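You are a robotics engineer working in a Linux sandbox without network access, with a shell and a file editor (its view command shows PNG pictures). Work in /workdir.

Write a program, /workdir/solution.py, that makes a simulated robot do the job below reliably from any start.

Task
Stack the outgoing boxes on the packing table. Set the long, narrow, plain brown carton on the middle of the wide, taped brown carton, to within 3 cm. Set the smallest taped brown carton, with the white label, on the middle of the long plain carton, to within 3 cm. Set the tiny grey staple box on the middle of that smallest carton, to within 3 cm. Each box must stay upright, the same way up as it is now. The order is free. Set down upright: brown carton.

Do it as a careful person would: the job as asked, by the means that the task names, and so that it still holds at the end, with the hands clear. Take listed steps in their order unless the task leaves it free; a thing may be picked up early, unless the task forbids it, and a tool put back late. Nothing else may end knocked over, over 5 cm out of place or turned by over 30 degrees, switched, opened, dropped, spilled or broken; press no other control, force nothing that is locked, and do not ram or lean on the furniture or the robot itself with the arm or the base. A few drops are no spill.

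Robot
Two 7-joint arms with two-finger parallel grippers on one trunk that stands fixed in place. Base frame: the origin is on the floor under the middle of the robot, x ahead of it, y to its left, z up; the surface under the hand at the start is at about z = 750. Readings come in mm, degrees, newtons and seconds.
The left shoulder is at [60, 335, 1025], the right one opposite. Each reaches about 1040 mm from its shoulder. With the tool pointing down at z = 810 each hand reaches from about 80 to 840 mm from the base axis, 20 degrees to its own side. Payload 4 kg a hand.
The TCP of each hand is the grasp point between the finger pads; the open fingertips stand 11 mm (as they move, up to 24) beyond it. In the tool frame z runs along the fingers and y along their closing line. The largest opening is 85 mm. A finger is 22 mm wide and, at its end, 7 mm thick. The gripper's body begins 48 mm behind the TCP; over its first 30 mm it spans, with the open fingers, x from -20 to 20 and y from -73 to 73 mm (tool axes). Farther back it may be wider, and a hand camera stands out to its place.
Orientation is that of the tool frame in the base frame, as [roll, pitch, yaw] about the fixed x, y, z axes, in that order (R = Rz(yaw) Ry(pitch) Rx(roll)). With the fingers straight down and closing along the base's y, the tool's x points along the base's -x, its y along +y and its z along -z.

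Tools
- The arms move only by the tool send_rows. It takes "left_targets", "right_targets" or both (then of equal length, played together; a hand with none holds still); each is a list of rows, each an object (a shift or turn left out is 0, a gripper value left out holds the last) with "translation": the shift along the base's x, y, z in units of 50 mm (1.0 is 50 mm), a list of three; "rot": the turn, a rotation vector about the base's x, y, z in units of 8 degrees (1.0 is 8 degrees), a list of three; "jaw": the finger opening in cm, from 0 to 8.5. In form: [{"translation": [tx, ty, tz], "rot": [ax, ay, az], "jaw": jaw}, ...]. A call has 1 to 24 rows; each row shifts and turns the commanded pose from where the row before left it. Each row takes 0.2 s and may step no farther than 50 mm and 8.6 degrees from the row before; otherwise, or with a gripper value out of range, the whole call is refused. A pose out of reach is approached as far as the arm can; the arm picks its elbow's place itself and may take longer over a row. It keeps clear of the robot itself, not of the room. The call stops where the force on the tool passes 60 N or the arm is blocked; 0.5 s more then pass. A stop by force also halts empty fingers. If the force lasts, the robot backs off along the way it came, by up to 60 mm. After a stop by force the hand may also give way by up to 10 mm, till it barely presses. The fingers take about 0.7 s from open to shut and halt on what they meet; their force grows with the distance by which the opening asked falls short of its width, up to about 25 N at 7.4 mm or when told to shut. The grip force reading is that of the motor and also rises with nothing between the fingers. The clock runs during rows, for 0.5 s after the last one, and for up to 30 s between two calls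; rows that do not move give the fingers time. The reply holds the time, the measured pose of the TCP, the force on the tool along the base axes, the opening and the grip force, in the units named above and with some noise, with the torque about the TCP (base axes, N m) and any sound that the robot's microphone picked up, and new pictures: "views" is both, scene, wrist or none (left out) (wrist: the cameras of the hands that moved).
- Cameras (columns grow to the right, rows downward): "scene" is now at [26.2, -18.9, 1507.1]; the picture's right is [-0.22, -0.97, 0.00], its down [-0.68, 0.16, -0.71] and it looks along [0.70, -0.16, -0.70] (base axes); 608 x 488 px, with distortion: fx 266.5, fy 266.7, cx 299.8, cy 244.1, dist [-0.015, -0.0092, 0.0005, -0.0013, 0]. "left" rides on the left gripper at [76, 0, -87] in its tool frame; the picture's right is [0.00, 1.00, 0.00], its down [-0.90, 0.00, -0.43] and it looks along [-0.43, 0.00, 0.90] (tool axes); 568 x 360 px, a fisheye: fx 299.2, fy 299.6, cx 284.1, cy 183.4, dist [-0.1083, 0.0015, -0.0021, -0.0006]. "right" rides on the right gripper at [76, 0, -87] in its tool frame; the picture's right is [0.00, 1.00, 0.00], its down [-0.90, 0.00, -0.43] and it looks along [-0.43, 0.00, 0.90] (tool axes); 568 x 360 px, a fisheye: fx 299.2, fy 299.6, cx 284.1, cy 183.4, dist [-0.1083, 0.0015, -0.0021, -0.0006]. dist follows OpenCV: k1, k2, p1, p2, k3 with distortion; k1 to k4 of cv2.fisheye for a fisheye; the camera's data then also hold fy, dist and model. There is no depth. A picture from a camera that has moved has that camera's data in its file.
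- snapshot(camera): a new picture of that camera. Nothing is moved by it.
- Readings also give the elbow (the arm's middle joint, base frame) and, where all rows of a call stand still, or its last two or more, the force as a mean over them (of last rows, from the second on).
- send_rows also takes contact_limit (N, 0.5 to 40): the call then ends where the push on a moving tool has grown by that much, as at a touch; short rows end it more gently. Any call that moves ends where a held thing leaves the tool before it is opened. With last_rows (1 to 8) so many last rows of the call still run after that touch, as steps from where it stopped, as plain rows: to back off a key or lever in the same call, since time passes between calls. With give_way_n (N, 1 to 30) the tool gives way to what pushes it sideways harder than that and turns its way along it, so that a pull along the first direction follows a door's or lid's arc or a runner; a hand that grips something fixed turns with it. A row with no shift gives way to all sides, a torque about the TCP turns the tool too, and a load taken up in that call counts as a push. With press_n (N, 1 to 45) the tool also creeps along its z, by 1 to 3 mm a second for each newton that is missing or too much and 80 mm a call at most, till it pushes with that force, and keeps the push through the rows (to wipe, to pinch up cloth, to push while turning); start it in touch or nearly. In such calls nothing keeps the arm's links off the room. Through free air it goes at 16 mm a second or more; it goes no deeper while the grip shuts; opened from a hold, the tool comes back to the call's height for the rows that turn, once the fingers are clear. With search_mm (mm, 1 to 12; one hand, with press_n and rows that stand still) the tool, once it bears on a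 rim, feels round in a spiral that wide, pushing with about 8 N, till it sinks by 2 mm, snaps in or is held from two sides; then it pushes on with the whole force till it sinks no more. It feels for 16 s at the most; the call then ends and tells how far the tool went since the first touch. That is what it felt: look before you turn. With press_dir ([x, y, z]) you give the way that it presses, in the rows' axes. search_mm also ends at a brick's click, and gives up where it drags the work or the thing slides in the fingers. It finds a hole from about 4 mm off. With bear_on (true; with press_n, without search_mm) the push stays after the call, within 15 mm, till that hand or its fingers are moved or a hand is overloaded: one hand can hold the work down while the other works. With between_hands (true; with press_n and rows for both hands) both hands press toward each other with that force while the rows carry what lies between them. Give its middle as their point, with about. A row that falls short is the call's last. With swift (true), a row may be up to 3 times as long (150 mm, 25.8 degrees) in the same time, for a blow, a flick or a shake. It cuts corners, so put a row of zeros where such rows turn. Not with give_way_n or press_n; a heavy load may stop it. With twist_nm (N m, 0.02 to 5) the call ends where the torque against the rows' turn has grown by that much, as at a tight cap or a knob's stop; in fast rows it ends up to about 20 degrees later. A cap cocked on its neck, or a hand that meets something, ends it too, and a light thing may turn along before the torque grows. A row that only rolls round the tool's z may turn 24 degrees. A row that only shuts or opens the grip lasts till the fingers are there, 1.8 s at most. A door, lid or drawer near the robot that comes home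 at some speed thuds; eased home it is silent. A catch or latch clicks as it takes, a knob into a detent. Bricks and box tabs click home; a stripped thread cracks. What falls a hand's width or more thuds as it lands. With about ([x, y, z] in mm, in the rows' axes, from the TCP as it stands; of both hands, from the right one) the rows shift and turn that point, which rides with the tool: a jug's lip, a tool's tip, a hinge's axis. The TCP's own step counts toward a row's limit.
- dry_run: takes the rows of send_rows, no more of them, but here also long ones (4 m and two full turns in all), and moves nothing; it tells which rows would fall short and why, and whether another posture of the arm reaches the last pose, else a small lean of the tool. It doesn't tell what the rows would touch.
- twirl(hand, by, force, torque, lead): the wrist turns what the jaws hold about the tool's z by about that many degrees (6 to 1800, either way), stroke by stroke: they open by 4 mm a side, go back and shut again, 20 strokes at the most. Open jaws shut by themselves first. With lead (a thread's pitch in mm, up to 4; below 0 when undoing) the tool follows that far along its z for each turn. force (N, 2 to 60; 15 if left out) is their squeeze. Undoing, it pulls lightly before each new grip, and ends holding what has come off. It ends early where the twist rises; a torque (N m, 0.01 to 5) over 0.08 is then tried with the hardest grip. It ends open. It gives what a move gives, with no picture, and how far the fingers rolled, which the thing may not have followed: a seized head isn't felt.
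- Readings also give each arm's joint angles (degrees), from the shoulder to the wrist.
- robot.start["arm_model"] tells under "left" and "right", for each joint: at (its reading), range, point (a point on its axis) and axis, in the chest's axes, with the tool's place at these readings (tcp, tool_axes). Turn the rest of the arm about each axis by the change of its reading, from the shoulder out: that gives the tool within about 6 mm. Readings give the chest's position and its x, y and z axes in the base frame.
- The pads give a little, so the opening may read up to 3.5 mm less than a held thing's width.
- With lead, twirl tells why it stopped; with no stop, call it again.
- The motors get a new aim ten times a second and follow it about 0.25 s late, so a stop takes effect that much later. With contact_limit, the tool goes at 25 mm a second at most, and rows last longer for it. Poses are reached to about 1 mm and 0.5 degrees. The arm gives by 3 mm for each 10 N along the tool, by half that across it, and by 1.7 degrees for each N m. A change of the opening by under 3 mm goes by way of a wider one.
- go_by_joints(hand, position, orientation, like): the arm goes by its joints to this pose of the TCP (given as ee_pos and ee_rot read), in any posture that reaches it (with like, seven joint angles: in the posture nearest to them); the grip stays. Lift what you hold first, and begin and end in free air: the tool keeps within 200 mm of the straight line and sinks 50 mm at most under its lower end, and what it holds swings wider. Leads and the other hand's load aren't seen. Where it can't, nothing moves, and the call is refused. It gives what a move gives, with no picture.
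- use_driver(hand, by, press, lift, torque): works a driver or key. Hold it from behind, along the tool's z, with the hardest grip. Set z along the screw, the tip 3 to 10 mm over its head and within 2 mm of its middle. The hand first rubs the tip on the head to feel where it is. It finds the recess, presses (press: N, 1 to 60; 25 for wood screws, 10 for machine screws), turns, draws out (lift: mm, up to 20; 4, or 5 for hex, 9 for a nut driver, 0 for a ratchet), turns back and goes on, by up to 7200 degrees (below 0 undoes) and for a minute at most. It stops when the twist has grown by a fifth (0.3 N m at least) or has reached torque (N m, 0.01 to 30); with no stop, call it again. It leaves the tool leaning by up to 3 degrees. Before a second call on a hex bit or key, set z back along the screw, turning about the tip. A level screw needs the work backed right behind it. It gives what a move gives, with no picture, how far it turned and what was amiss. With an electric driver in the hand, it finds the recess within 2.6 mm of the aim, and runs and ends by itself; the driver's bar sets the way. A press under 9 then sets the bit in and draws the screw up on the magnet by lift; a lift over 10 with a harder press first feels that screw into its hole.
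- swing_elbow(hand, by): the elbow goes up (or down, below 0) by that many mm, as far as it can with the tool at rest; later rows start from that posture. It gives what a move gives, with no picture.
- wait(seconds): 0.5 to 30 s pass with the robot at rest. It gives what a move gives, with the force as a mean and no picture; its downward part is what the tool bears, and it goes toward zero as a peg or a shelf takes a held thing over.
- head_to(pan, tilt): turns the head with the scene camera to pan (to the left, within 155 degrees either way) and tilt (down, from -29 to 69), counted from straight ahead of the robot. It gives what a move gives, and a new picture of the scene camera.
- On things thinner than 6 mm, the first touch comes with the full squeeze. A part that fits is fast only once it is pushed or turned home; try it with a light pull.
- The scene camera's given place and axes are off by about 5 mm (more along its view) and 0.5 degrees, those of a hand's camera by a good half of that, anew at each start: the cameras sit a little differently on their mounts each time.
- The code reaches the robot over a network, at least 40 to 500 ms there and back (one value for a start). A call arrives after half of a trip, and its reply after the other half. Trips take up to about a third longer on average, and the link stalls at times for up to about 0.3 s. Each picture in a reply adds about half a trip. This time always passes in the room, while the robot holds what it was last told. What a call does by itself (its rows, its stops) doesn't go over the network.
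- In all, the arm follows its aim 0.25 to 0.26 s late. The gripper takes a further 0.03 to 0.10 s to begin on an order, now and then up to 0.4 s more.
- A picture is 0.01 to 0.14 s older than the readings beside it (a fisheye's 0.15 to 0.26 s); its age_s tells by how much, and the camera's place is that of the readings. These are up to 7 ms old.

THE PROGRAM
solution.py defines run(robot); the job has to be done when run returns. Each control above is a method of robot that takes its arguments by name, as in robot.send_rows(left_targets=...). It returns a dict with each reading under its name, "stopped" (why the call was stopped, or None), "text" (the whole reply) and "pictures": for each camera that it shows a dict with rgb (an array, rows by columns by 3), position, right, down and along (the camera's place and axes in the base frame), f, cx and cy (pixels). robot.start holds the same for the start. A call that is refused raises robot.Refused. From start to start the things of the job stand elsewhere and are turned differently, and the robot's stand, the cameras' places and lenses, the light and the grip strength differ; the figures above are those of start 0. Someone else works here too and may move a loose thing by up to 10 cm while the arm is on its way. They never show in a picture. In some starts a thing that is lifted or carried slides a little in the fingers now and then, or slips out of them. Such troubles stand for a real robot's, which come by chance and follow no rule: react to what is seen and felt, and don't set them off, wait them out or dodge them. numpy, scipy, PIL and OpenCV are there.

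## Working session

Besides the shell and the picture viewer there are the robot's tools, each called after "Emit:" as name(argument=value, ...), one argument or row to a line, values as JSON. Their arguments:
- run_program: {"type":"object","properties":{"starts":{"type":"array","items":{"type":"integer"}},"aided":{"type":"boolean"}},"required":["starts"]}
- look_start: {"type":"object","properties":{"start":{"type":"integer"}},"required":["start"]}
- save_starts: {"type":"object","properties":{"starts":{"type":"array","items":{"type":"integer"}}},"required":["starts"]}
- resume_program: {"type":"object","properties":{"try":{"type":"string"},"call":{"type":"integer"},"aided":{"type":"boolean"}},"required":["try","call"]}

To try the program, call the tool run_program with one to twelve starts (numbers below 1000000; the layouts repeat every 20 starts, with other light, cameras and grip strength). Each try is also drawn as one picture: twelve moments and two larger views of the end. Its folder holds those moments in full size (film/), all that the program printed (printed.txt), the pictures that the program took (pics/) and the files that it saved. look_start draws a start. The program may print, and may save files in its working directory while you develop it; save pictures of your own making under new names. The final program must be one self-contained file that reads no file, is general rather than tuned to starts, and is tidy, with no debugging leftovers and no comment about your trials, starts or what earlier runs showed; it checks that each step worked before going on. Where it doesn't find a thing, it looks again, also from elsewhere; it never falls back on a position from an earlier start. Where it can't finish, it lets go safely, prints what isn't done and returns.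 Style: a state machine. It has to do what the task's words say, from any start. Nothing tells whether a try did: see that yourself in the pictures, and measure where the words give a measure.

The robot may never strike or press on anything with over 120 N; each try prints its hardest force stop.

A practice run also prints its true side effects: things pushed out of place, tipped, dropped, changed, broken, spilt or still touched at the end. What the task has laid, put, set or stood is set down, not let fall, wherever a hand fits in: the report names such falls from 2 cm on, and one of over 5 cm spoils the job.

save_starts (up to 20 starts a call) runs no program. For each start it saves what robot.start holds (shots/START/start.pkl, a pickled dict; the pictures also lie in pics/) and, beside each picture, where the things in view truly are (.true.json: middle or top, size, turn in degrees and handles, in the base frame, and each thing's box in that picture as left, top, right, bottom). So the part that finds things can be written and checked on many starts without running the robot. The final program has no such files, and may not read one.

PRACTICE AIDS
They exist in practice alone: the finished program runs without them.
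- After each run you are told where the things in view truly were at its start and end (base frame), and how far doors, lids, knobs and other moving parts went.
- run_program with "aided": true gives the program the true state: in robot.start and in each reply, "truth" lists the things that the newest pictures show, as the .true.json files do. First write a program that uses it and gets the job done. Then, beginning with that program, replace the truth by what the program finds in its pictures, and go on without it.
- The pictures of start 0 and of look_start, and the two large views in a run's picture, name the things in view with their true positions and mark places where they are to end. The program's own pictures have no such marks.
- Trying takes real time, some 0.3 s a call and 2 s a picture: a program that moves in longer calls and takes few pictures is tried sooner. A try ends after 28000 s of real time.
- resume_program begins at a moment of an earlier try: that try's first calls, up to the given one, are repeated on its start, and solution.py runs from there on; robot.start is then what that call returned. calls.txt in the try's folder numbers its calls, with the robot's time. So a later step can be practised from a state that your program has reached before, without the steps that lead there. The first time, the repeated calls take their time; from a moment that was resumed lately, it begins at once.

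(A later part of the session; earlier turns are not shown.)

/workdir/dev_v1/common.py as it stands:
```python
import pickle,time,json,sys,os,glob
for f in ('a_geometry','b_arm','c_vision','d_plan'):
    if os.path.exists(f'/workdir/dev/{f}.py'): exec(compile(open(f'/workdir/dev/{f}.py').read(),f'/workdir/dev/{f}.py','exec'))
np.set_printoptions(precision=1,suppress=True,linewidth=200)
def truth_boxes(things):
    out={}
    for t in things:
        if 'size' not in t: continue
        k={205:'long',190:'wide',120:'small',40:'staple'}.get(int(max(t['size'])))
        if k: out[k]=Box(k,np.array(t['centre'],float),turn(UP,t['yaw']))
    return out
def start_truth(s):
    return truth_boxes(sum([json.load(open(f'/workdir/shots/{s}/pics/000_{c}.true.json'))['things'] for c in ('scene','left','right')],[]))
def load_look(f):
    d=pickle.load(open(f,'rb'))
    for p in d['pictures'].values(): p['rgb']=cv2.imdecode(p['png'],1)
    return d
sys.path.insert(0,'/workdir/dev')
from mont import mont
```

```bash
cd /workdir; cat dev/a_geometry.py dev/b_arm.py dev/c_vision.py
```

```text
"""Stack the outgoing boxes: long carton on wide carton, small carton on that, staple box on top."""

from dataclasses import dataclass, replace
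from enum import Enum, auto
from functools import lru_cache

import cv2
import numpy as np
from scipy.spatial.transform import Rotation

TABLE = 750.0
UP = np.array([0.0, 0.0, 1.0])
HANDS = ("left", "right")
CAMERAS = ("scene", *HANDS)
SIZES = {
    "wide": (190.0, 130.0, 95.0),
    "long": (205.0, 100.0, 114.0),
    "small": (120.0, 70.0, 60.0),
    "staple": (40.0, 30.0, 18.0),
}
WALL = 3.0
GRIP_FORCE = {"long": 25.0, "small": 18.0, "staple": 25.0}
CORNERS = np.array([[x, y, z] for x in (-1, 1) for y in (-1, 1) for z in (-1, 1)], float)


# ---------------------------------------------------------------- geometry

def turn(axis, degrees):
    """Rotation matrix (or a batch of them) about a unit axis."""
    return Rotation.from_rotvec(np.multiply.outer(np.radians(degrees), axis)).as_matrix()


def turn_between(start, end):
    """Rotation vector, in radians, that takes one orientation to another."""
    return Rotation.from_matrix(end @ np.swapaxes(start, -1, -2)).as_rotvec()


def unit(vector):
    return vector / np.maximum(np.linalg.norm(vector, axis=-1, keepdims=True), 1e-9)


def apply(rot, vector):
    return (rot @ np.asarray(vector, float)[..., None])[..., 0]


def tool_axes(closing, pointing):
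    """Tool orientation from its closing line and the direction of its fingers."""
    return np.stack([np.cross(closing, pointing), closing, pointing], axis=-1)


def is_larger(name, other):
    """Whether one box belongs lower in the stack than another."""
    return list(SIZES).index(name) < list(SIZES).index(other)


@dataclass
class Box:
    """A box in the base frame. The long carton's open end is at its own -x."""
    name: str
    pos: np.ndarray
    rot: np.ndarray

    @property
    def half(self):
        return np.array(SIZES[self.name]) / 2

    @property
    def half_height(self):
        return float(np.abs(self.rot[2]) @ self.half)

    @property
    def top(self):
        return self.pos[2] + self.half_height

    @property
    def foot(self):
        return self.pos[2] - self.half_height

    @property
    def yaw(self):
        return float(np.degrees(np.arctan2(self.rot[1, 0], self.rot[0, 0])))

    def stands_on(self, other):
        return abs(self.foot - other.top) < 8 and other.distance(np.r_[self.pos[:2], other.pos[2]]) < 0

    def distance(self, points):
        """Signed distance of points from the box's surface."""
        over = np.abs((points - self.pos) @ self.rot) - self.half
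        return np.linalg.norm(np.maximum(over, 0), axis=-1) + np.minimum(over.max(-1), 0)


# ---------------------------------------------------------------- arm model

def tip_reach(opening):
    """How far the fingertips stand beyond the TCP at this opening."""
    return 24.3 - 0.0025 * (opening - 12.0) ** 2


FINGER_BALLS = 12


def hand_balls(opening):
    """Balls (x, y, z, radius) in the tool frame that fill the hand; the fingertips come first."""
    tip, side = tip_reach(opening), opening / 2
    balls = [(x, s * (side + 4), tip - z, 4) for s in (-1, 1) for x in (-7, 7) for z in (4, 16, 28)]
    for s in (-1, 1):
        balls += [(0, s * (side + 12), tip - 44, 16), (0, s * (side + 14), tip - 60, 19)]
        balls += [(0, s * y, z, 24) for y in (14, 36, 55) for z in (-66, -86)]
        balls += [(55, s * 28, -160, 26)]
        balls += [(-46, s * 9, z, 8) for z in (-90, -102, -114)]
    balls += [(0, 0, -108, 45), (82, 0, -100, 26), (55, 0, -115, 24)]
    balls += [(0, 0, z, 47) for z in (-140, -180, -220, -265, -310)]
    return np.array(balls, float)


class Arm:
    """Kinematics of one arm, for whole batches of postures."""

    def __init__(self, model, chest, chest_axes):
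        axes = np.array(chest_axes, float)
        self.at = np.array(model["at"], float)
        self.low, self.high = np.array(model["range"], float).T
        self.points = np.array(model["point"]) @ axes + chest
        self.axes = unit(np.array(model["axis"]) @ axes)
        self.tcp = np.array(model["tcp"]) @ axes + chest
        self.tool = Rotation.from_matrix((np.array(model["tool_axes"]) @ axes).T).as_matrix()
        self.shoulder = self.points[1]

    def forward(self, joints):
        """TCP positions, tool orientations, and every joint's point and axis."""
        joints = np.atleast_2d(joints)
        rot, shift = np.tile(np.eye(3), (len(joints), 1, 1)), np.zeros((len(joints), 3))
        points, axes = np.empty((2, len(joints), 7, 3))
        for j in range(7):
            points[:, j], axes[:, j] = rot @ self.points[j] + shift, rot @ self.axes[j]
            rot = rot @ turn(self.axes[j], joints[:, j] - self.at[j])
            shift = points[:, j] - rot @ self.points[j]
        return rot @ self.tcp + shift, rot @ self.tool, points, axes

    def solve(self, joints, pos, rot, rounds):
        """Least joint motion towards tool poses, as the robot moves; gives joints and miss in mm."""
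        joints, lever = np.array(np.atleast_2d(joints), float), 300.0
        for _ in range(rounds):
            at, facing, points, axes = self.forward(joints)
            error = np.hstack([(pos - at) / lever, turn_between(facing, rot)])
            jac = np.concatenate([np.cross(axes, at[:, None] - points) / lever, axes], axis=2)
            normal = jac.transpose(0, 2, 1) @ jac + 1e-3 * np.eye(6)
            step = (jac @ np.linalg.solve(normal, error[..., None]))[..., 0]
            joints += np.degrees(step / np.maximum(1, np.abs(step).max(1, keepdims=True) / 0.3))
        return joints, np.linalg.norm(error, axis=1) * lever

    def postures(self, pos, rot, swivel):
        """Elbow-up postures for tool poses, the upper arm swung sideways by about `swivel`."""
        reach = pos - 310 * rot[..., 2] - self.shoulder
        bearing = np.degrees(np.arctan2(reach[:, 1], reach[:, 0]))
        span = np.clip(np.linalg.norm(reach, axis=1), 200, 730)
        bend = np.arccos((span ** 2 - 421 ** 2 - 314 ** 2) / (2 * 421 * 314))
        rise = np.arcsin(np.clip(reach[:, 2] / span, -1, 1)) + np.arcsin(314 * np.sin(bend) / span)
        joints = np.zeros((len(pos), 7))
        joints[:, 0] = (bearing + swivel) * np.sign(self.axes[0, 2])
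        joints[:, 1], joints[:, 3], joints[:, 5] = 90 - np.degrees(rise), np.degrees(bend), 60
        facing, _, axes = self.forward(joints)[1:]
        joints[:, 6] = np.degrees((turn_between(facing, rot) * axes[:, 6]).sum(1))
        joints, miss = self.solve(joints, pos, rot, 20)
        return (joints + 180) % 360 - 180, miss

    def slack(self, joints):
        """Degrees left to the nearest joint limit, or to the stretched-out arm."""
        to_limit = np.minimum(joints - self.low, self.high - joints).min(1)
        return np.minimum(to_limit, (joints[:, 3] - 12) / 2)

    def balls(self, joints, opening):
        """Centres and radii of balls that fill the hand and the arm."""
        pos, rot, points, _ = self.forward(joints)
        hand = hand_balls(opening)
        share = np.linspace(0, 1, 7)[:-1, None]
        limbs = [points[:, a, None] + share * (points[:, a + 2] - points[:, a])[:, None] for a in (1, 3)]
        centres = np.concatenate([pos[:, None] + hand[:, :3] @ rot.transpose(0, 2, 1), *limbs], axis=1)
        return centres, np.r_[hand[:, 3], np.full(2 * len(share), 52.0)]


# ---------------------------------------------------------------- vision

FAIR_FIT, GOOD_FIT = 0.30, 0.41


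@lru_cache
def outline(size, count):
    """Points along a box's twelve edges, with each edge's direction and its two face normals."""
    eye, half = np.eye(3), np.array(size) / 2
    rows = [(half * (share * eye[a] + s * eye[a - 1] + t * eye[a - 2]), eye[a], s * eye[a - 1], t * eye[a - 2])
            for a in range(3) for s in (-1, 1) for t in (-1, 1)
            for share in np.linspace(-1, 1, 2 * count + 1)[1::2]]
    return np.array(rows, np.float32).transpose(1, 0, 2)


def ramp(value, zero, one):
    return np.clip((value - zero) / (one - zero), 0, 1)


class View:
    """One picture: its camera model, its colours, and what the robot itself hides in it."""

    def __init__(self, picture, on_hand, robot_balls):
        self.position = np.array(picture["position"], np.float32)
        self.axes = np.array([picture[key] for key in ("right", "down", "along")], np.float32).T
        self.focal = np.array([picture["f"], picture.get("fy", picture["f"])], np.float32)
        self.centre = np.array([picture["cx"], picture["cy"]], np.float32)
        self.dist = np.array(picture.get("dist", np.zeros(5)), np.float32)
        self.fisheye = picture.get("model") == "fisheye"
        self.on_hand = on_hand
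        rgb = cv2.GaussianBlur(picture["rgb"].astype(np.float32), (0, 0), 0.6)
        self.clear_range = self.measure_clear_range(rgb.shape[:2], *robot_balls)
        self.tones, self.likeness = (part.astype(np.float32) for part in self.describe(rgb))

    def project(self, points):
        x, y, z = np.moveaxis((points - self.position) @ self.axes, -1, 0)
        if self.fisheye:
            radius = np.hypot(x, y) + 1e-6
            angle = np.minimum(np.arctan2(radius, z), 1.5)
            scale = angle * np.polyval(np.r_[self.dist[3::-1], 1], angle ** 2) / radius
            x, y = x * scale, y * scale
        else:
            k1, k2, p1, p2, k3 = self.dist
            x, y = (np.clip(part / np.maximum(z, 1e-3), -1.6, 1.6) for part in (x, y))
            r2 = x * x + y * y
            scale = 1 + r2 * (k1 + r2 * (k2 + r2 * k3))
            x, y = (x * scale + 2 * p1 * x * y + p2 * (r2 + 2 * x * x),
                    y * scale + 2 * p2 * x * y + p1 * (r2 + 2 * y * y))
        return (np.stack([x, y], axis=-1) * self.focal + self.centre).astype(np.float32)

    def measure_clear_range(self, shape, centres, radii):
        """For each pixel, how far the camera sees before the robot is in the way."""
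        rows, columns = np.mgrid[2:shape[0]:4, 2:shape[1]:4]
        pixels = np.stack([columns, rows], axis=-1).reshape(-1, 1, 2).astype(np.float64)
        (fx, fy), (cx, cy) = self.focal, self.centre
        matrix = np.array([[fx, 0, cx], [0, fy, cy], [0, 0, 1]], float)
        undistort = cv2.fisheye.undistortPoints if self.fisheye else cv2.undistortPoints
        flat = undistort(pixels, matrix, self.dist.astype(float))[:, 0]
        rays = unit(np.c_[flat, np.ones(len(flat))]) @ self.axes.T
        offsets = centres - self.position
        ranges = np.linalg.norm(offsets, axis=1)
        radii = radii + 3 + ranges * 0.008
        along = rays @ offsets.T
        hit = (along > 0) & (ranges ** 2 - along ** 2 < radii ** 2) & (ranges > radii + 22)
        clear = np.where(hit, ranges, 1e4).min(1)
        if self.fisheye:
            clear[np.linalg.norm(pixels[:, 0] - self.centre, axis=1) > 0.92 * fx] = 0
        return cv2.resize(clear.reshape(rows.shape).astype(np.float32), shape[::-1], interpolation=cv2.INTER_NEAREST)

    def describe(self, rgb):
        """Per pixel: brightness, warmth and being table or card; and likeness to brown card and the grey box."""
        red, green, blue = np.moveaxis(np.log(rgb + 12), -1, 0)
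        warmth, tint = red - blue, red - green
        table = np.mgrid[350:950:10, -450:600:10, TABLE:TABLE + 1].reshape(3, 1, -1).T
        spots = self.sample(np.dstack([green, warmth, tint]), table)[self.in_sight(table, ())]
        plain = spots[(np.abs(spots[:, 1] + 0.1) < 0.25) & (np.abs(spots[:, 2]) < 0.2) & (spots[:, 0] > 4.2)]
        white = np.array([5.1, -0.1, -0.05])
        if len(plain) > 20:
            white = np.median(plain[plain[:, 0] >= np.median(plain[:, 0])], axis=0)
        spots = spots - white
        card = spots[(spots[:, 1] > 0.28) & (spots[:, 2] > 0) & (spots[:, 2] < 0.3), 1]
        light, warmth, tint = green - white[0], warmth - white[1], tint - white[2]
        share = warmth / (np.median(card) if len(card) > 40 else 0.55)
        brown = ramp(share, 0.45, 0.7) * ramp(tint, 0.55, 0.35) * ramp(tint, -0.1, 0.0)
        neutral = ramp(np.abs(tint - 0.02), 0.22, 0.12)
        grey = neutral * ramp(share - 0.3 * light, 0.1, 0.3) * ramp(share, 0.8, 0.6)
        grey *= ramp(light, 0.0, -0.12) * ramp(light, -1.9, -1.4)
        bare = neutral * ramp(share, 0.35, 0.15) * ramp(light, -0.8, -0.45)
        return np.dstack([light, warmth, np.maximum(bare, brown)]), np.dstack([brown, grey])

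    def sample(self, image, points):
        return cv2.remap(image, self.project(points), None, cv2.INTER_LINEAR)

    def in_sight(self, points, boxes):
        """Which points lie in the picture, with neither the robot nor one of the boxes before them."""
        rays = points - self.position
        clear = self.sample(self.clear_range, points) > np.linalg.norm(rays, axis=-1)
        for box in boxes:
            eye, way = (self.position - box.pos) @ box.rot, rays @ box.rot.astype(np.float32) + 1e-6
            middle, spread = -eye / way, (box.half + [1.5, 1.5, -1.5]) / np.abs(way)
            enter, leave = (middle - spread).max(-1), (middle + spread).min(-1)
            clear &= (enter > leave) | (enter > 1) | (leave < 0)
        return clear

    def error(self, pos):
        """How far off, in mm, the camera's mount may make a thing at this place look."""
        distance = np.linalg.norm(pos - self.position)
        return 1.5 + 0.006 * distance if self.on_hand else 5 + 0.008 * distance

    def shows_closed_end(self, box):
        """Whether the end of a box at its own -x is evenly lit, with no inside that deepens into shadow."""
        end = (np.mgrid[-1:0, -0.6:0.7:0.15, -0.6:0.7:0.15].reshape(3, 1, -1).T * box.half) @ box.rot.T + box.pos
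        light = self.sample(self.tones, end)[self.in_sight(end, ()), 0]
        return len(light) > 20 and np.ptp(np.percentile(light, (10, 90))) < 0.35

    def support(self, name, pos, rot, others, band):
        """For poses of a box: the share of its outline that the picture bears out, and the share in sight.

        An edge is borne out where the box's colour lies `band` mm inside it and another as far outside.
        """
        points, runs, face, other_face = (part @ rot.astype(np.float32).transpose(0, 2, 1)
                                          for part in outline(SIZES[name], 3 if band > 4 else 7))
        length = np.repeat(SIZES[name], points.shape[1] // 3)
        points = points + pos[:, None].astype(np.float32)
        ranges = np.linalg.norm(points - self.position, axis=-1, keepdims=True)
        rays = (points - self.position) / ranges
        facing = ((face * rays).sum(-1) < 0).astype(int) + ((other_face * rays).sum(-1) < 0)
        across = np.cross(runs, rays)
        weight = np.array([0, 1, 0.4])[facing] * np.linalg.norm(across, axis=-1) * length
        weight /= weight.sum(1, keepdims=True) + 1e-6
        across = unit(across) * np.sign((across * (face + other_face)).sum(-1, keepdims=True))
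        pixel = ranges / self.focal[0]
        reach = np.maximum(band, 1.3 * pixel)
        inside, outside = (self.sample(self.tones, points + side * reach * across) for side in (-1, 1))
        contrast = np.linalg.norm((inside - outside)[..., :2], axis=-1)
        colour = self.sample(self.likeness, points - (reach + pixel) * across)[..., int(name == "staple")]
        if name == "staple":
            around = self.sample(self.tones, points + (reach + 2 * pixel) * across)[..., 2]
            colour *= np.where(facing == 1, around, 1)
        weight *= self.in_sight(points, others)
        return (weight * (0.15 + 0.85 * colour) * contrast / (contrast + 0.15)).sum(1), weight.sum(1)


def match(views, name, pos, rot, others, band):
    """How well poses of a box agree with the pictures, from 0 to 1."""
    borne_out, in_sight = np.sum([view.support(name, pos, rot, others, band) for view in views], axis=0)
    return borne_out / (in_sight + 0.1)


def refine(views, box, others, steps, lift=False):
    """Shifts and turns a box, in ever finer steps, to where it fits the pictures best."""
    start, arm = box.pos, np.linalg.norm(box.half[:2])
    moves = np.stack(np.meshgrid(*[(0, -1, 1)] * 3, (0, -1, 1) if lift else (0,)), axis=-1).reshape(-1, 4)
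    for step in steps:
        for _ in range(6):
            pos = box.pos + step * moves[:, [0, 1, 3]]
            rot = turn(UP, np.degrees(step * moves[:, 2] / arm)) @ box.rot
            scores = match(views, box.name, pos, rot, others, 1.4 * step)
            scores -= (((pos - start) / [150, 150, 40]) ** 2).sum(1)
            best = scores.argmax()
            box = Box(box.name, pos[best], rot[best])
            if best == 0:
                break
    return box


@dataclass
class Sighting:
    """A box as measured: how well it fits, how much of it shows, and how far off it may be."""
    box: Box
    quality: float = 0.0
    in_sight: float = 0.0
    error: float = np.inf

    @property
    def score(self):
        return self.quality * self.in_sight / (self.in_sight + 0.3)


def measure(views, box, others):
    """Fits a box to each picture by itself and merges the fits, each by what its camera can tell."""
    fits, certainty, pull = [], 1e-9 * np.eye(3), np.zeros(3)
    for view in views:
        if view.support(box.name, box.pos[None], box.rot[None], others, 2)[1][0] < 0.25:
            continue
        pixel = np.linalg.norm(box.pos - view.position) / view.focal[0]
        fit = refine([view], box, others, [step for step in (5, 2.5, 1.2, 0.6) if step > 0.3 * pixel], lift=True)
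        borne_out, in_sight = np.ravel(view.support(box.name, fit.pos[None], fit.rot[None], others, 1.5))
        quality, error = borne_out / (in_sight + 0.03), np.hypot(view.error(box.pos), 0.5 * pixel)
        ray = unit(box.pos - view.position)
        level = ray * [1, 1, 0]
        trust = (in_sight / error) ** 2 * min(quality / 0.6, 1) ** 4
        weight = trust * (np.diag([1, 1, 0.03 + ray[2] ** 2]) - 0.95 * np.outer(level, level))
        certainty = certainty + weight
        pull += weight @ np.r_[fit.pos[:2] - box.pos[:2], turn_between(box.rot, fit.rot)[2]]
        fits.append((quality, in_sight, in_sight / error + 1e-9))
    if not fits:
        return Sighting(box)
    x, y, swing = np.linalg.solve(certainty, pull)
    quality, in_sight, weight = np.array(fits).T
    return Sighting(Box(box.name, box.pos + [x, y, 0], turn(UP, np.degrees(swing)) @ box.rot),
                    np.average(quality, weights=weight), in_sight.sum(),
                    np.sqrt(np.trace(np.linalg.inv(certainty)[:2, :2])))


def likely_places(views, name, half, others, pitch, around):
    """Places on the table, or on a larger box, that show the colour of this box in all pictures."""
    colour = int(name == "staple")
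    grid = np.mgrid[280:1000:pitch, -560:700:pitch, 0:1].reshape(3, -1).T + 0.0
    if around is not None:
        grid = grid[np.linalg.norm(grid[:, :2] - around[:2], axis=1) < 140]
    places = [grid + UP * (TABLE + half[2])]
    for base in others:
        if is_larger(base.name, name):
            places.append(grid[base.distance(grid + UP * base.pos[2]) < 0] + UP * (base.top + half[2]))
    places = np.concatenate(places)
    for other in others:
        places = places[other.distance(places) > half.min() - 6]
    if len(places):
        places = places[sum(view.sample(view.likeness, places[:, None])[:, 0, colour] for view in views) > 0.3]
    if not len(places):
        return places
    probes = places[:, None] + CORNERS * half.min() * 0.5
    alike = seen = 0
    for view in views:
        visible = view.in_sight(probes, others)
        alike = alike + (view.sample(view.likeness, probes)[..., colour] * visible).sum(1)
        seen = seen + visible.sum(1)
    likeness = alike / (seen + 2)
    chosen = np.argsort(-likeness)[:700 if around is None else 200]
    return places[chosen[likeness[chosen] > 0.3]]


def search(views, name, others, around=None, side=np.eye(3)):
    """Sightings of a box, lying on the given side, near a place or anywhere on the table."""
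    pitch, twist = (6, 20) if name == "staple" else (12, 12)
    places = likely_places(views, name, np.abs(side) @ SIZES[name] / 2, others, pitch, around)
    if not len(places):
        return []
    turns = turn(UP, np.arange(0, 180, twist)) @ side
    scores = np.array([match(views, name, places, np.broadcast_to(rot, (len(places), 3, 3)), others, 0.75 * pitch)
                       for rot in turns])
    best, found = scores.max(0), []
    while len(found) < 3 and best.max() > max(0.25, 0.75 * scores.max()):
        index = best.argmax()
        box = refine(views, Box(name, places[index], turns[scores[:, index].argmax()]), others, (pitch / 2,))
        found.append(measure(views, box, others))
        best[np.linalg.norm(places - places[index], axis=1) < 2.5 * pitch] = 0
    return found


def fits_among(box, others):
    """Whether a box can lie there without reaching into a larger one."""
    points = outline(SIZES[box.name], 3)[0] @ box.rot.T + box.pos
    return all(other.distance(points).min() > -10 for other in others if is_larger(other.name, box.name))


def score_on_side(views, box, others):
    """The best score of a box near its place when it is taken to lie on a side or stand on an end."""
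    return max((found.score for axis in np.eye(3)[:2]
                for found in search(views, box.name, others, box.pos, turn(axis, 90))
                if fits_among(found.box, others)), default=0.0)


def track(views, name, old, others):
    """Finds a box where it was, else nearby, else anywhere."""
    best, bonus = Sighting(old), 0.0
    if old is not None and fits_among((found := measure(views, old, others)).box, others):
        best, bonus = found, 0.04
    for around in ([] if old is None else [old.pos]) + [None]:
        for found in search(views, name, others, around):
            if found.score > max(best.score + bonus, GOOD_FIT) and fits_among(found.box, others):
                best, bonus = found, 0.0
        if best.score > GOOD_FIT:
            break
    return best
```

```bash
cd /workdir; cat dev/d_plan.py dev/e_hand.py
```

```text
# ---------------------------------------------------------------- planning

CARRY_GAP = {"long": 28.0, "small": 44.0, "staple": 28.0}


@dataclass
class Grasp:
    """A way to hold a box: the tool's pose in the box's own frame (or a batch of these)."""
    offset: np.ndarray
    axes: np.ndarray
    opening: float
    width: float
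    standoff: float

    def tool_pose(self, pos, rot, back=0.0):
        facing = rot @ self.axes
        return pos + apply(rot, self.offset) - back * facing[..., 2], facing

    def box_pose(self, pos, rot):
        facing = rot @ np.swapaxes(self.axes, -1, -2)
        return pos - apply(facing, self.offset), facing

    def pick(self, index):
        offset, axes = self.offset.reshape(-1, 3), self.axes.reshape(-1, 3, 3)
        width = np.broadcast_to(self.width, len(offset))
        return replace(self, offset=offset[index], axes=axes[index], width=width[index])


def wall_grasps(box):
    """The long carton is wider than the jaws: pinch its top wall at the open end."""
    offsets, axes, costs = [], [], []
    for slant in range(-40, 41, 10):
        for closing in (UP, -UP):
            facing = tool_axes(closing, turn(UP, slant)[:, 0])
            offsets.append([16 - box.half[0], 0, box.half[2] - WALL / 2])
            axes.append(facing)
            costs.append(abs(slant) / 30 + facing[0, 0] * 2)
    return Grasp(np.array(offsets), np.array(axes), 42.0, WALL, 95.0), np.array(costs)


def top_grasps(box, fine):
    """Grips from above across a box, the tool leaning about its closing line where reach needs it."""
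    tiny = box.name == "staple"
    opening, standoff, most_lean = (62.0, 65.0, 60) if tiny else (85.0, 70.0, 40)
    offsets, axes, widths, costs = [], [], [], []
    for heading in (0, 90, 180, 270) if tiny else (90, 270):
        width = 2 * box.half[heading // 90 % 2]
        for skew in np.linspace(-33, 33, 19 if fine else 7) if tiny else (0,):
            closing = turn(UP, heading + skew)[:, 0]
            for lean in np.arange(-most_lean, most_lean + 1, 2.5 if fine else 5):
                pointing = turn(closing, lean) @ -UP
                offset = UP * (box.half[2] - 18)
                if tiny:
                    lowest = tip_reach(width) * -pointing[2] + 11 * abs(np.sin(np.radians(lean)))
                    offset = UP * (4 + lowest - box.half[2]) - 14 * pointing * [1, 1, 0]
                offsets.append(offset)
                axes.append(tool_axes(closing, pointing))
                widths.append(width)
                costs.append((lean / 30) ** 2 + abs(skew) / 6 + 0.3 * (heading % 180 == 0))
    return Grasp(np.array(offsets), np.array(axes), opening, np.array(widths), standoff), np.array(costs)


def waypoints(start, via, goal):
    """The corners of a way at carrying height, each with the share of the way that lies behind it."""
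    start, goal = np.r_[start[:2], via[2]], np.r_[goal[:2], via[2]]
    first, second = np.linalg.norm(via - start), np.linalg.norm(goal - via)
    return [(start, 0.0), *([(via, first / (first + second))] if second > 1 else []), (goal, 1.0)]


class Planner:
    """Chooses grasps and paths for one arm by simulating it among the boxes and the other arm."""

    def __init__(self, arm, boxes, other_arm, margin=5.0):
        self.arm, self.boxes, self.other_arm, self.margin = arm, boxes, other_arm, margin

    def strain(self, joints, opening, ignore=()):
        """0 for a comfortable posture, growing near limits and obstacles, infinite beyond them."""
        centres, radii = self.arm.balls(joints, opening)
        leeway = np.where(np.arange(len(radii)) < FINGER_BALLS, 3.0, 0.0)
        gap = 3 * (centres[:, FINGER_BALLS:, 2] - radii[FINGER_BALLS:] - TABLE).min(1) - 10
        for box in self.boxes.values():
            if box.name not in ignore:
                gap = np.minimum(gap, (box.distance(centres) - radii + leeway).min(1))
        others, sizes = (part[..., FINGER_BALLS::2, :] for part in (self.other_arm[0], self.other_arm[1][:, None]))
        apart = np.linalg.norm(centres[:, FINGER_BALLS::2, None] - others, axis=-1)
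        gap = np.minimum(gap, (apart - sizes[:, 0] - radii[FINGER_BALLS::2, None]).min((1, 2)) - 25)
        slack = self.arm.slack(joints)
        strain = (np.maximum(0, 16 - slack) / 6) ** 2 + (np.maximum(0, 35 - gap) / 12) ** 2
        return np.where((slack < self.margin / 2) | (gap < self.margin), np.inf, strain)

    def follow(self, joints, pos, rot, opening, ignore=()):
        """Simulates straight moves of the tool; gives the end postures and the worst strain."""
        start, facing, _, _ = self.arm.forward(joints)
        swing = turn_between(facing, rot)
        length = max(np.linalg.norm(pos - start, axis=1).max() / 35, np.linalg.norm(swing, axis=1).max() / 0.2)
        worst = np.zeros(len(start))
        for share in np.linspace(0, 1, int(length) + 2)[1:]:
            between = Rotation.from_rotvec(swing * share).as_matrix() @ facing
            joints, miss = self.arm.solve(joints, start + (pos - start) * share, between, 3)
            worst = np.maximum(worst, np.where(miss > 3, np.inf, self.strain(joints, opening, ignore)))
        return joints, worst

    def safe_height(self):
        """A height of the TCP at which the hand clears every box, even if it sinks on its way."""
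        return max(box.top for box in self.boxes.values()) + 110

    def hover_pose(self, pos, rot):
        """The tool drawn up from a pose to the safe height, and back along its lean."""
        rise = np.maximum(self.safe_height() - pos[..., 2], 0)[..., None]
        return pos + rise * (UP - 0.5 * rot[..., 2] * -rot[..., 2:, 2] * [1, 1, 0]), rot

    def routes(self, box, goal, riders):
        """Ways to the goal, each as an extra cost and the point at carrying height that it heads for first.

        One is straight. The staple box may also go round the cartons, so as not to hang over an edge.
        """
        others = [other for other in self.boxes.values() if other.name not in (box.name, *riders)]
        shares = np.linspace(1, 0, 9 if box.name == "staple" else 1)
        routes = []
        for via in box.pos + np.array([(x, y, 0) for x in shares for y in shares]) * (goal - box.pos):
            way = np.concatenate([np.linspace(box.pos, via, 30), np.linspace(via, goal, 30)]) * [1, 1, 0]
            strides = np.linalg.norm(np.diff(way, axis=0), axis=1)
            foot, exposed = goal[2] - box.half[2], 0.0
            for other in others:
                apart = other.distance(way[1:] + UP * other.pos[2])
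                if apart.min() < np.linalg.norm(box.half[:2]) + 15:
                    foot = max(foot, other.top)
                if apart[-1] > 0:
                    exposed += strides @ ramp(apart, 75, 35)
            height = max(foot + CARRY_GAP[box.name] + box.half[2], box.pos[2])
            routes.append((strides.sum() / 200 + (exposed + height) / 60, np.r_[via[:2], height]))
        (straight, above), (least, via) = routes[0], min(routes, key=lambda route: route[0])
        return [(0.0, via), (straight - least, above)] if least < straight - 0.3 else [(0.0, above)]

    def carries(self, joints, box, grasp, goal, riders):
        """For each posture holding the box, its best way to the goal: cost, turn and point on the way."""
        swings = np.arange(-165, 181, 15)
        count, ignore = len(joints), (box.name, *riders)
        index, turns = np.repeat(np.arange(count), len(swings)), np.tile(swings, count)
        routes, costs = self.routes(box, goal, riders), []
        for extra, via in routes:
            raised, *onward = waypoints(box.pos, via, goal)
            lifted = self.follow(joints, *grasp.tool_pose(raised[0], box.rot), grasp.opening, ignore)
            at, cost = (part[index] for part in lifted)
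            for pos, share, back in [(*point, 0) for point in onward] + [(goal, 1, 0), (goal, 1, grasp.standoff)]:
                pose = grasp.pick(index).tool_pose(pos, turn(UP, share * turns) @ box.rot, back)
                at, strain = self.follow(at, *pose, grasp.opening, ignore)
                cost = np.maximum(cost, strain)
            costs.append((cost + extra + np.abs(turns) / 120).reshape(count, -1))
        costs = np.hstack(costs)
        route, swing = np.divmod(costs.argmin(1), len(swings))
        return costs.min(1), swings[swing], [routes[each][1] for each in route]

    def can_fetch(self, joints, box, grasp, goal, riders):
        """Whether the arm can go on from this posture to take the box and bring it to the goal."""
        joints, descent = self.follow(joints, *grasp.tool_pose(box.pos, box.rot, grasp.standoff), grasp.opening)
        joints, entry = self.follow(joints, *grasp.tool_pose(box.pos, box.rot), grasp.opening, (box.name, *riders))
        return np.isfinite(descent + entry + self.carries(joints, box, grasp, goal, riders)[0]).all()

    def best_grasp(self, box, goal, riders, failed, fine=False):
        """The cheapest grasp that also reaches the goal: (cost, grasp, posture for hovering)."""
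        grasps, costs = wall_grasps(box) if box.name == "long" else top_grasps(box, fine)
        for facing in failed:
            costs += 4 * (np.linalg.norm(turn_between(facing, box.rot @ grasps.axes), axis=1) < 0.25)
        ignore = (box.name, *riders)
        index = np.repeat(np.arange(len(costs)), 3)
        pos, rot = grasps.pick(index).tool_pose(box.pos, box.rot)
        near = np.linalg.norm(pos - 310 * rot[..., 2] - self.arm.shoulder, axis=1) < 733
        if not near.any():
            return np.inf, None, None
        index, swivel = index[near], np.tile([-25, 0, 25], len(costs))[near]
        joints, miss = self.arm.postures(pos[near], rot[near], swivel)
        strain = np.where(miss > 2, np.inf, self.strain(joints, grasps.opening, ignore))
        ranked = [i for i in np.argsort(strain + costs[index]) if np.isfinite(strain[i])]
        best = np.inf, None, None
        for first in range(0, min(len(ranked), 240), 16):
            chosen = ranked[first:first + 16]
            batch = grasps.pick(index[chosen])
            standoff = batch.tool_pose(box.pos, box.rot, batch.standoff)
            backed, entry = self.follow(joints[chosen], *standoff, batch.opening, ignore)
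            hover, descent = self.follow(backed, *self.hover_pose(*standoff), batch.opening)
            total = (costs[index[chosen]] + np.maximum(np.maximum(strain[chosen], entry), descent)
                     + self.carries(joints[chosen], box, batch, goal, riders)[0])
            if total.min() < best[0]:
                best = total.min(), batch.pick(total.argmin()), hover[total.argmin()]
            if best[0] < strain[chosen[-1]] + costs[index[chosen[-1]]] + 1.5 + first / 20:
                break
        return best



# ---------------------------------------------------------------- the real arms and cameras

class Hand:
    """One arm of the real robot. Both hands share one dict of the newest readings."""

    def __init__(self, robot, side, readings):
        self.robot, self.side, self.readings = robot, side, readings
        self.arm = Arm(readings["arm_model"][side], readings["chest position"], readings["chest axes"])
        self.aim = self.pose
        self.asked = self.held_at = self.opening

    @property
    def pose(self):
        rot = Rotation.from_euler("xyz", self.readings[f"{self.side}_ee_rot"], degrees=True)
        return np.array(self.readings[f"{self.side}_ee_pos"], float), rot.as_matrix()

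    @property
    def joints(self):
        return np.array([self.readings[f"{self.side}_joint angles"]], float)

    @property
    def opening(self):
        return float(self.readings[f"{self.side}_opening"])

    @property
    def squeeze(self):
        return float(self.readings[f"{self.side}_grasp_force"])

    def balls(self):
        centres, radii = self.arm.balls(self.joints, self.opening)
        return centres[0], radii

    def is_at(self, pos, rot, within=6.0):
        at, facing = self.pose
        return np.linalg.norm(at - pos) < within and np.linalg.norm(turn_between(facing, rot)) < within / 100

    def send(self, rows, **options):
        """Plays rows; tells whether they ran to their end."""
        try:
            self.readings.update(self.robot.send_rows(**{f"{self.side}_targets": rows}, **options))
        except self.robot.Refused:
            return False
        return not self.readings["stopped"]

    def glide(self, pos, rot, step=40.0, **options):
        """Moves the tool straight, easing in and out; tells whether it arrived without a stop."""
        start, facing = self.aim
        shift, swing = pos - start, np.degrees(turn_between(facing, rot))
        count = int(max(np.linalg.norm(shift) / step, np.linalg.norm(swing) / min(step / 4, 8))) + 1
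        calls = count // 22 + 1
        shares = np.r_[0.3, np.ones(-(-count // calls)), 0.3]
        rows = [{"translation": (shift * share / 50).tolist(), "rot": (swing * share / 8).tolist()}
                for share in shares / shares.sum() / calls]
        arrived = all(self.send(rows, **options) for _ in range(calls)) and self.is_at(pos, rot)
        self.aim = (pos, rot) if arrived else self.pose
        return arrived

    def swing(self, pos, rot, joints):
        """Goes through free air to a pose, in the posture nearest to the given one."""
        angles = Rotation.from_matrix(rot).as_euler("xyz", degrees=True)
        try:
            self.readings.update(self.robot.go_by_joints(
                hand=self.side, position=pos.tolist(), orientation=angles.tolist(), like=joints.tolist()))
        except self.robot.Refused:
            return False
        arrived = self.is_at(pos, rot)
        self.aim = (pos, rot) if arrived else self.pose
        return arrived

    def look_out(self, pos, heading, lean):
        """Holds the hand at a place, leaning towards a level heading with its camera on top."""
        closing = np.cross(heading, UP)
        rot = tool_axes(closing, turn(closing, lean) @ -UP)
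        posture = self.arm.postures(pos[None], rot[None], 20 * np.sign(self.arm.shoulder[1]))[0][0]
        return self.is_at(pos, rot) or self.swing(pos, rot, posture)

    def go_home(self):
        """Takes the hand up beside the work, from where its camera sees the whole table."""
        side = np.sign(self.arm.shoulder[1])
        home = np.array([440, side * 390, 1200])
        for _ in range(5):
            if self.look_out(home, turn(UP, -side * 41)[:, 0], 48):
                break
            pos, rot = self.pose
            self.glide(pos + (home - pos) * [0.2, 0.2, 0.5], rot, contact_limit=10)

    def jaws(self, opening):
        self.asked = max(float(opening), 0.0)
        self.send([{"jaw": self.asked / 10}])

    def grip(self, width, force):
        """Shuts with about this force, so as not to crush a box; tells whether one of this width is held."""
        self.jaws(width - 3.5)
        if self.asked > 0 and 2 < self.squeeze < 0.85 * force:
            self.jaws(self.opening - (self.opening - self.asked) * force / self.squeeze)
        self.held_at = self.opening
        return self.squeeze > 5 and width - 2 < self.opening < width + 12

    def still_holds(self):
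        return self.opening > (self.held_at + self.asked) / 2 or (self.asked > 0 and self.squeeze > 4)


class Scene:
    """What the cameras have shown of the boxes."""

    def __init__(self, robot, hands):
        self.robot, self.hands = robot, hands
        self.boxes, self.errors, self.lost = {}, {}, {}
        self.seen, self.views = {}, []

    def others(self, name):
        return [box for box in self.boxes.values() if box.name != name]

    def riders(self, name):
        """The names of the boxes that stand on this one, directly or not."""
        direct = [box.name for box in self.others(name) if box.stands_on(self.boxes[name])]
        return direct + [rider for other in direct for rider in self.riders(other)]

    def offset(self, name, base):
        """How far a box stands from the middle of another; infinite if it is not on it."""
        if not {name, base} <= self.boxes.keys() or not self.boxes[name].stands_on(self.boxes[base]):
            return np.inf
        return np.linalg.norm((self.boxes[name].pos - self.boxes[base].pos)[:2])

    def move(self, name, pos, rot):
        """Notes that a box, with all that rides on it, has been moved to this pose."""
        old = self.boxes[name]
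        change = rot @ old.rot.T
        for box in [self.boxes[each] for each in (name, *self.riders(name))]:
            self.boxes[box.name] = Box(box.name, pos + change @ (box.pos - old.pos), change @ box.rot)
            self.errors[box.name] = np.inf

    def lose(self, name):
        """Notes that a box is not known to stand anywhere; its last pose is kept as a hint."""
        self.lost[name] = self.boxes.pop(name)

    def last_known(self, name):
        return self.boxes.get(name) or self.lost.get(name)

    def look(self, skip=()):
        """Takes a picture with each camera and brings the boxes' poses up to date."""
        balls = [np.concatenate(parts) for parts in zip(*(hand.balls() for hand in self.hands))]
        self.views = [View(self.robot.snapshot(camera=camera)["pictures"][camera], camera in HANDS, balls)
                      for camera in CAMERAS]
        self.seen = {}
        for name in SIZES:
            if name not in skip:
                self.accept(track(self.views, name, self.last_known(name), self.others(name)))

    def view_from(self, hand):
        return self.views[CAMERAS.index(hand.side)]

    def seen_upright(self):
        """The boxes that the last look has shown, but for those that have the look of being tipped over."""
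        return {name for name, score in self.seen.items()
                if score_on_side(self.views, self.boxes[name], self.others(name)) < score + 0.045}

    def accept(self, found):
        """Takes over a sighting, unless it only confirms a more exact one.

        A box keeps the sense of its length. At first the long carton's outer end is taken for the open one.
        """
        if found.score < FAIR_FIT:
            return
        box = found.box
        old = self.last_known(box.name)
        self.seen[box.name] = found.score
        lengthwise = box.pos * [0, -1, 0] if old is None else old.rot[:, 0]
        if box.rot[:, 0] @ lengthwise < 0:
            box.rot = turn(UP, 180) @ box.rot
        same = (box.name in self.boxes and np.linalg.norm(box.pos - old.pos) < min(found.error + 2, 12)
                and np.linalg.norm(turn_between(old.rot, box.rot)) < 0.1)
        if not same or found.error < self.errors[box.name]:
            self.boxes[box.name], self.errors[box.name] = box, found.error
```

```bash
cd /workdir; cat dev/f_job.py; cat dev/t10.py dev/t8.py
```

```text
# ---------------------------------------------------------------- the job

STEPS = (("staple", "small"), ("long", "wide"), ("small", "long"))
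TITLES = {"wide": "wide carton", "long": "long carton", "small": "small carton", "staple": "staple box"}
WELL_PLACED, TOLERANCE = 17.0, 26.0
MAX_TRIES = 9
SEARCH_SPOTS = ((780, -120), (780, 140), (560, -330), (560, 330), (420, 0))


class State(Enum):
    PREPARE = auto()
    SURVEY = auto()
    LOOK_ELSEWHERE = auto()
    CHOOSE = auto()
    HOVER = auto()
    CLOSE_IN = auto()
    GRIP = auto()
    CARRY = auto()
    SET_DOWN = auto()
    LET_GO = auto()
    WITHDRAW = auto()
    REPORT = auto()


@dataclass
class Errand:
    """One try at bringing a box onto another one or, with no base, to a spot."""
    name: str
    base: str
    spot: np.ndarray
    riders: list
    hand: Hand = None
    grasp: Grasp = None
    posture: np.ndarray = None
    origin: np.ndarray = None
    rounds: int = 0


class Job:
    """The state machine: each state is the method of its name, which returns the next state."""

    def __init__(self, robot):
        self.robot, self.readings = robot, dict(robot.start)
        self.hands = [Hand(robot, side, self.readings) for side in HANDS]
        self.scene = Scene(robot, self.hands)
        self.tries = dict.fromkeys(SIZES, 0)
        self.failed_grasps = {name: [] for name in SIZES}
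        self.first_places, self.missing, self.fallen, self.errand = {}, set(), set(), None

    def run(self):
        state = State.PREPARE
        while state is not None:
            state = getattr(self, state.name.lower())()

    @property
    def box(self):
        return self.scene.boxes[self.errand.name]

    @property
    def goal(self):
        if self.errand.base is None:
            return self.errand.spot
        base = self.scene.boxes[self.errand.base]
        return np.r_[base.pos[:2], base.top + self.box.half[2]]

    def planner(self, hand, margin=0.0):
        other, = (each for each in self.hands if each is not hand)
        return Planner(hand.arm, self.scene.boxes, other.balls(), margin)

    def prepare(self):
        self.readings.update(self.robot.head_to(pan=0, tilt=50))
        for hand in self.hands:
            hand.go_home()
        return State.SURVEY

    def survey(self):
        self.scene.look()
        self.missing = SIZES.keys() - self.scene.seen_upright()
        return State.LOOK_ELSEWHERE if self.missing else State.CHOOSE

    def look_elsewhere(self):
        """Holds a hand camera over the missing boxes' last places, then over the rest of the table."""
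        last_places = [box.pos[:2] for box in map(self.scene.last_known, self.missing) if box]
        for spot in (*last_places, *SEARCH_SPOTS):
            spot = np.r_[spot, 0.0]
            hand = min(self.hands, key=lambda each: np.linalg.norm(each.arm.shoulder - spot))
            heading = unit((spot - hand.arm.shoulder) * [1, 1, 0])
            if hand.look_out(spot - 130 * heading + 1150 * UP, heading, 35):
                self.scene.look()
                self.missing -= self.scene.seen_upright()
            hand.go_home()
            if not self.missing:
                break
        for name in self.missing & self.scene.boxes.keys():
            self.scene.lose(name)
        return State.CHOOSE

    def choose(self):
        """Takes up the first step that is not done and can be done."""
        boxes = self.scene.boxes
        self.first_places = {name: box.pos for name, box in boxes.items()} | self.first_places
        small_is_up = "small" in boxes and boxes["small"].foot > TABLE + 20
        for name, base in STEPS:
            hard_to_redo = self.tries[name] > 2 or (small_is_up and name != "small")
            placed = self.scene.offset(name, base) < (TOLERANCE if hard_to_redo else WELL_PLACED)
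            if (placed and name not in self.fallen) or not self.is_ready(name, base):
                continue
            if name == "long" and small_is_up:
                name, base = "small", None
            self.errand = Errand(name, base, self.first_places[name], self.scene.riders(name))
            if self.is_ready(name, base) and self.plan():
                self.tries[name] += 1
                return State.HOVER
        return State.REPORT

    def is_ready(self, name, base):
        """Whether a step has tries left, its boxes are found, and the stack below it is sound."""
        found = {name, base} - {None} <= self.scene.boxes.keys()
        sound = base != "long" or self.scene.offset("long", "wide") < TOLERANCE
        return found and sound and self.tries[name] < MAX_TRIES

    def plan(self):
        """Picks the hand and the grasp for the errand, searching finer and closer only if it must."""
        errand, failed = self.errand, self.failed_grasps[self.errand.name]
        for margin, fine in ((5.0, False), (4.0, True), (1.0, True)):
            plans = [(*self.planner(hand, margin).best_grasp(self.box, self.goal, errand.riders, failed, fine), hand)
                     for hand in self.hands]
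            cost, errand.grasp, errand.posture, errand.hand = min(plans, key=lambda plan: plan[0])
            if np.isfinite(cost):
                return True
        return False

    def grasp_failed(self):
        self.failed_grasps[self.errand.name].append(self.box.rot @ self.errand.grasp.axes)

    def hover(self):
        hand, grasp = self.errand.hand, self.errand.grasp
        standoff = grasp.tool_pose(self.box.pos, self.box.rot, grasp.standoff)
        if not hand.swing(*self.planner(hand).hover_pose(*standoff), self.errand.posture):
            self.grasp_failed()
            return State.WITHDRAW
        hand.jaws(grasp.opening)
        return State.CLOSE_IN

    def close_in(self):
        """Looks and steps up to the box, until a look from close by finds it before the fingers."""
        errand = self.errand
        hand, grasp = errand.hand, errand.grasp
        errand.rounds += 1
        self.scene.look()
        if errand.name not in self.scene.seen or errand.rounds > 5:
            return State.WITHDRAW
        if not self.planner(hand).can_fetch(hand.joints, self.box, grasp, self.goal, errand.riders):
            return State.WITHDRAW
        standoff = grasp.tool_pose(self.box.pos, self.box.rot, grasp.standoff)
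        was_close = errand.rounds > 1 and hand.is_at(*standoff, within=18)
        if was_close and errand.name == "long" and self.scene.view_from(hand).shows_closed_end(self.box):
            self.box.rot = turn(UP, 180) @ self.box.rot
            return State.WITHDRAW
        if not hand.glide(*standoff, step=25, contact_limit=10):
            self.grasp_failed()
            return State.WITHDRAW
        return State.GRIP if was_close else State.CLOSE_IN

    def grip(self):
        errand = self.errand
        hand, grasp = errand.hand, errand.grasp
        pos, rot = grasp.tool_pose(self.box.pos, self.box.rot)
        aside = rot[:, 1] * (0, 4, -4)[len(self.failed_grasps[errand.name]) % 3] * (errand.name == "small")
        hand.glide(*grasp.tool_pose(self.box.pos + aside, self.box.rot, 45), step=25, contact_limit=5)
        hand.glide(pos + aside, rot, step=12, contact_limit=5)
        if not (hand.is_at(pos + aside, rot) and hand.grip(grasp.width, GRIP_FORCE[errand.name])):
            self.grasp_failed()
            return State.LET_GO
        errand.origin, errand.rounds = self.box.pos, 0
        return State.CARRY

    def keeps_hold(self):
        """Follows the held box with the hand's pose; one that has slipped out is expected below it."""
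        hand, grasp = self.errand.hand, self.errand.grasp
        pos, rot = grasp.box_pose(*hand.pose)
        level = turn(UP, Box(self.errand.name, pos, rot).yaw)
        if hand.still_holds():
            self.scene.move(self.errand.name, pos, level)
            return True
        self.scene.move(self.errand.name, np.r_[pos[:2], TABLE + self.box.half[2]], level)
        for name in (self.errand.name, *self.errand.riders):
            self.scene.lose(name)
        self.fallen.add(self.errand.name)
        return False

    def check_slide(self):
        """Measures the box in the hand and allows for it if it has slid in the fingers."""
        errand, box = self.errand, self.box
        views, others = self.scene.views, self.scene.others(box.name)
        found = measure(views, refine(views, box, others, (12, 6), lift=True), others)
        slide = (found.box.pos - box.pos) * [1, 1, 0]
        if found.score > GOOD_FIT and np.linalg.norm(slide) > max(found.error, 10):
            errand.grasp = replace(errand.grasp, offset=errand.grasp.offset - slide @ box.rot)
            self.scene.move(box.name, box.pos + slide, box.rot)

    def carry(self):
        """Lifts the box and brings it over the goal, until a look finds the goal right below it."""
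        errand = self.errand
        hand, planner = errand.hand, self.planner(errand.hand)
        errand.rounds += 1
        (cost,), (swing,), (via,) = planner.carries(hand.joints, self.box, errand.grasp, self.goal, errand.riders)
        if errand.base is not None and (errand.rounds > 4 or not np.isfinite(cost)):
            errand.base, errand.spot, errand.rounds = None, errand.origin, 0
            return State.CARRY
        start = self.box
        for pos, share in waypoints(start.pos, via, self.goal):
            hand.glide(*errand.grasp.tool_pose(pos, turn(UP, share * swing) @ start.rot), step=35)
            if not self.keeps_hold():
                return State.LET_GO
        self.scene.look(skip=(errand.name, *errand.riders))
        self.check_slide()
        above = np.linalg.norm((self.goal - self.box.pos)[:2]) < 20
        return State.SET_DOWN if above or errand.rounds > 5 else State.CARRY

    def set_down(self):
        """Lowers the box until something bears it."""
        errand = self.errand
        hand, grasp, rot = errand.hand, errand.grasp, self.box.rot
        hand.glide(*grasp.tool_pose(np.r_[self.goal[:2], self.box.pos[2]], rot), step=15)
        for _ in range(5):
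            before = self.box.pos[2]
            unsupported = hand.glide(*grasp.tool_pose(self.goal - 10 * UP, rot), step=4, contact_limit=2.5)
            if not self.keeps_hold():
                return State.LET_GO
            if unsupported and errand.base is not None:
                return State.CARRY
            if self.box.pos[2] < self.goal[2] + 4 or self.box.pos[2] > before - 3:
                break
        self.scene.move(errand.name, np.r_[self.box.pos[:2], self.goal[2]], rot)
        self.fallen.discard(errand.name)
        return State.LET_GO

    def let_go(self):
        hand, grasp = self.errand.hand, self.errand.grasp
        hand.jaws(grasp.opening)
        pos, rot = hand.pose
        hand.glide(pos - grasp.standoff * rot[:, 2], rot, step=20)
        self.scene.look()
        return State.WITHDRAW

    def withdraw(self):
        hand = self.errand.hand
        hand.glide(*self.planner(hand).hover_pose(*hand.pose))
        hand.go_home()
        return State.SURVEY

    def report(self):
        undone = [(name, base) for name, base in STEPS if self.scene.offset(name, base) > TOLERANCE]
        for name in sorted(self.missing):
            print(f"The {TITLES[name]} was not found standing upright.")
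        for name, base in undone:
            print(f"Not done: the {TITLES[name]} is not on the middle of the {TITLES[base]}.")
        if not undone:
            print("Done: the boxes are stacked.")


def run(robot):
    Job(robot).run()
exec(open('dev/common.py').read())
d=load_look('runs/010_start14/look_00.pkl')
A={h:Arm(d['arm_model'][h],[0,0,1024.8],np.eye(3)) for h in HANDS}
rng=np.random.default_rng(int(sys.argv[1])); N=int(sys.argv[2])
for s in map(int,sys.argv[3:]):
    out=[]
    for k in range(N):
        B=start_truth(s); common=rng.normal(0,7,2)
        for b in B.values(): b.pos=b.pos+np.r_[common+rng.normal(0,5,2),0]; b.rot=turn(UP,rng.normal(0,1.5))@b.rot
        T=start_truth(s); goal=np.r_[B['small'].pos[:2],819]; res='NONE'
        t=time.time()
        for m,fine in ((5,False),(1,False),(4,True),(1,True)):
            plans=[]
            for h,o in (HANDS,HANDS[::-1]):
                c,r=A[o].balls([d[o+'_joint angles']],85); plans.append((*Planner(A[h],B,(c[0],r),m).best_grasp(B['staple'],goal,[],[],fine),h))
            cost,g,q,h=min(plans,key=lambda p:p[0])
            if g:
                pos,R=g.tool_pose(T['staple'].pos,T['staple'].rot); b=hand_balls(62)
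                gap=(T['wide'].distance(pos+b[:,:3]@R.T)-b[:,3]).min()
                res='%s/m%d%s/gap%.0f'%(h[0],m,'F%.0fs'%(time.time()-t) if fine else '',gap); break
        out.append(res)
    print(s,' '.join(out),flush=True)
exec(open('dev/common.py').read())
d=load_look('runs/010_start14/look_00.pkl')
A={h:Arm(d['arm_model'][h],[0,0,1024.8],np.eye(3)) for h in HANDS}
rng=np.random.default_rng(int(sys.argv[1])); noise=float(sys.argv[2])
for s in range(int(sys.argv[1])%2,20,2):
    B=start_truth(s)
    for b in B.values(): b.pos=b.pos+np.r_[rng.normal(0,noise,2),0]
    line='%2d'%s; t=time.time()
    for name,base,riders in (('staple','small',[]),('long','wide',[]),('small','long',['staple'])):
        goal=np.r_[B[base].pos[:2],B[base].top+B[name].half[2]]
        line+=' || '+name
        for h,o in (HANDS,HANDS[::-1]):
            c,r=A[o].balls([d[o+'_joint angles']],85); P=Planner(A[h],B,(c[0],r),5)
            cost,g,q=P.best_grasp(B[name],goal,riders,[])
            line+=' %s %4.1f'%(h[0],cost)
        sh=goal-B[name].pos
        for n in (name,*riders): B[n]=Box(n,B[n].pos+sh,B[n].rot)
    print(line,'t%.1f'%(time.time()-t),flush=True)
```

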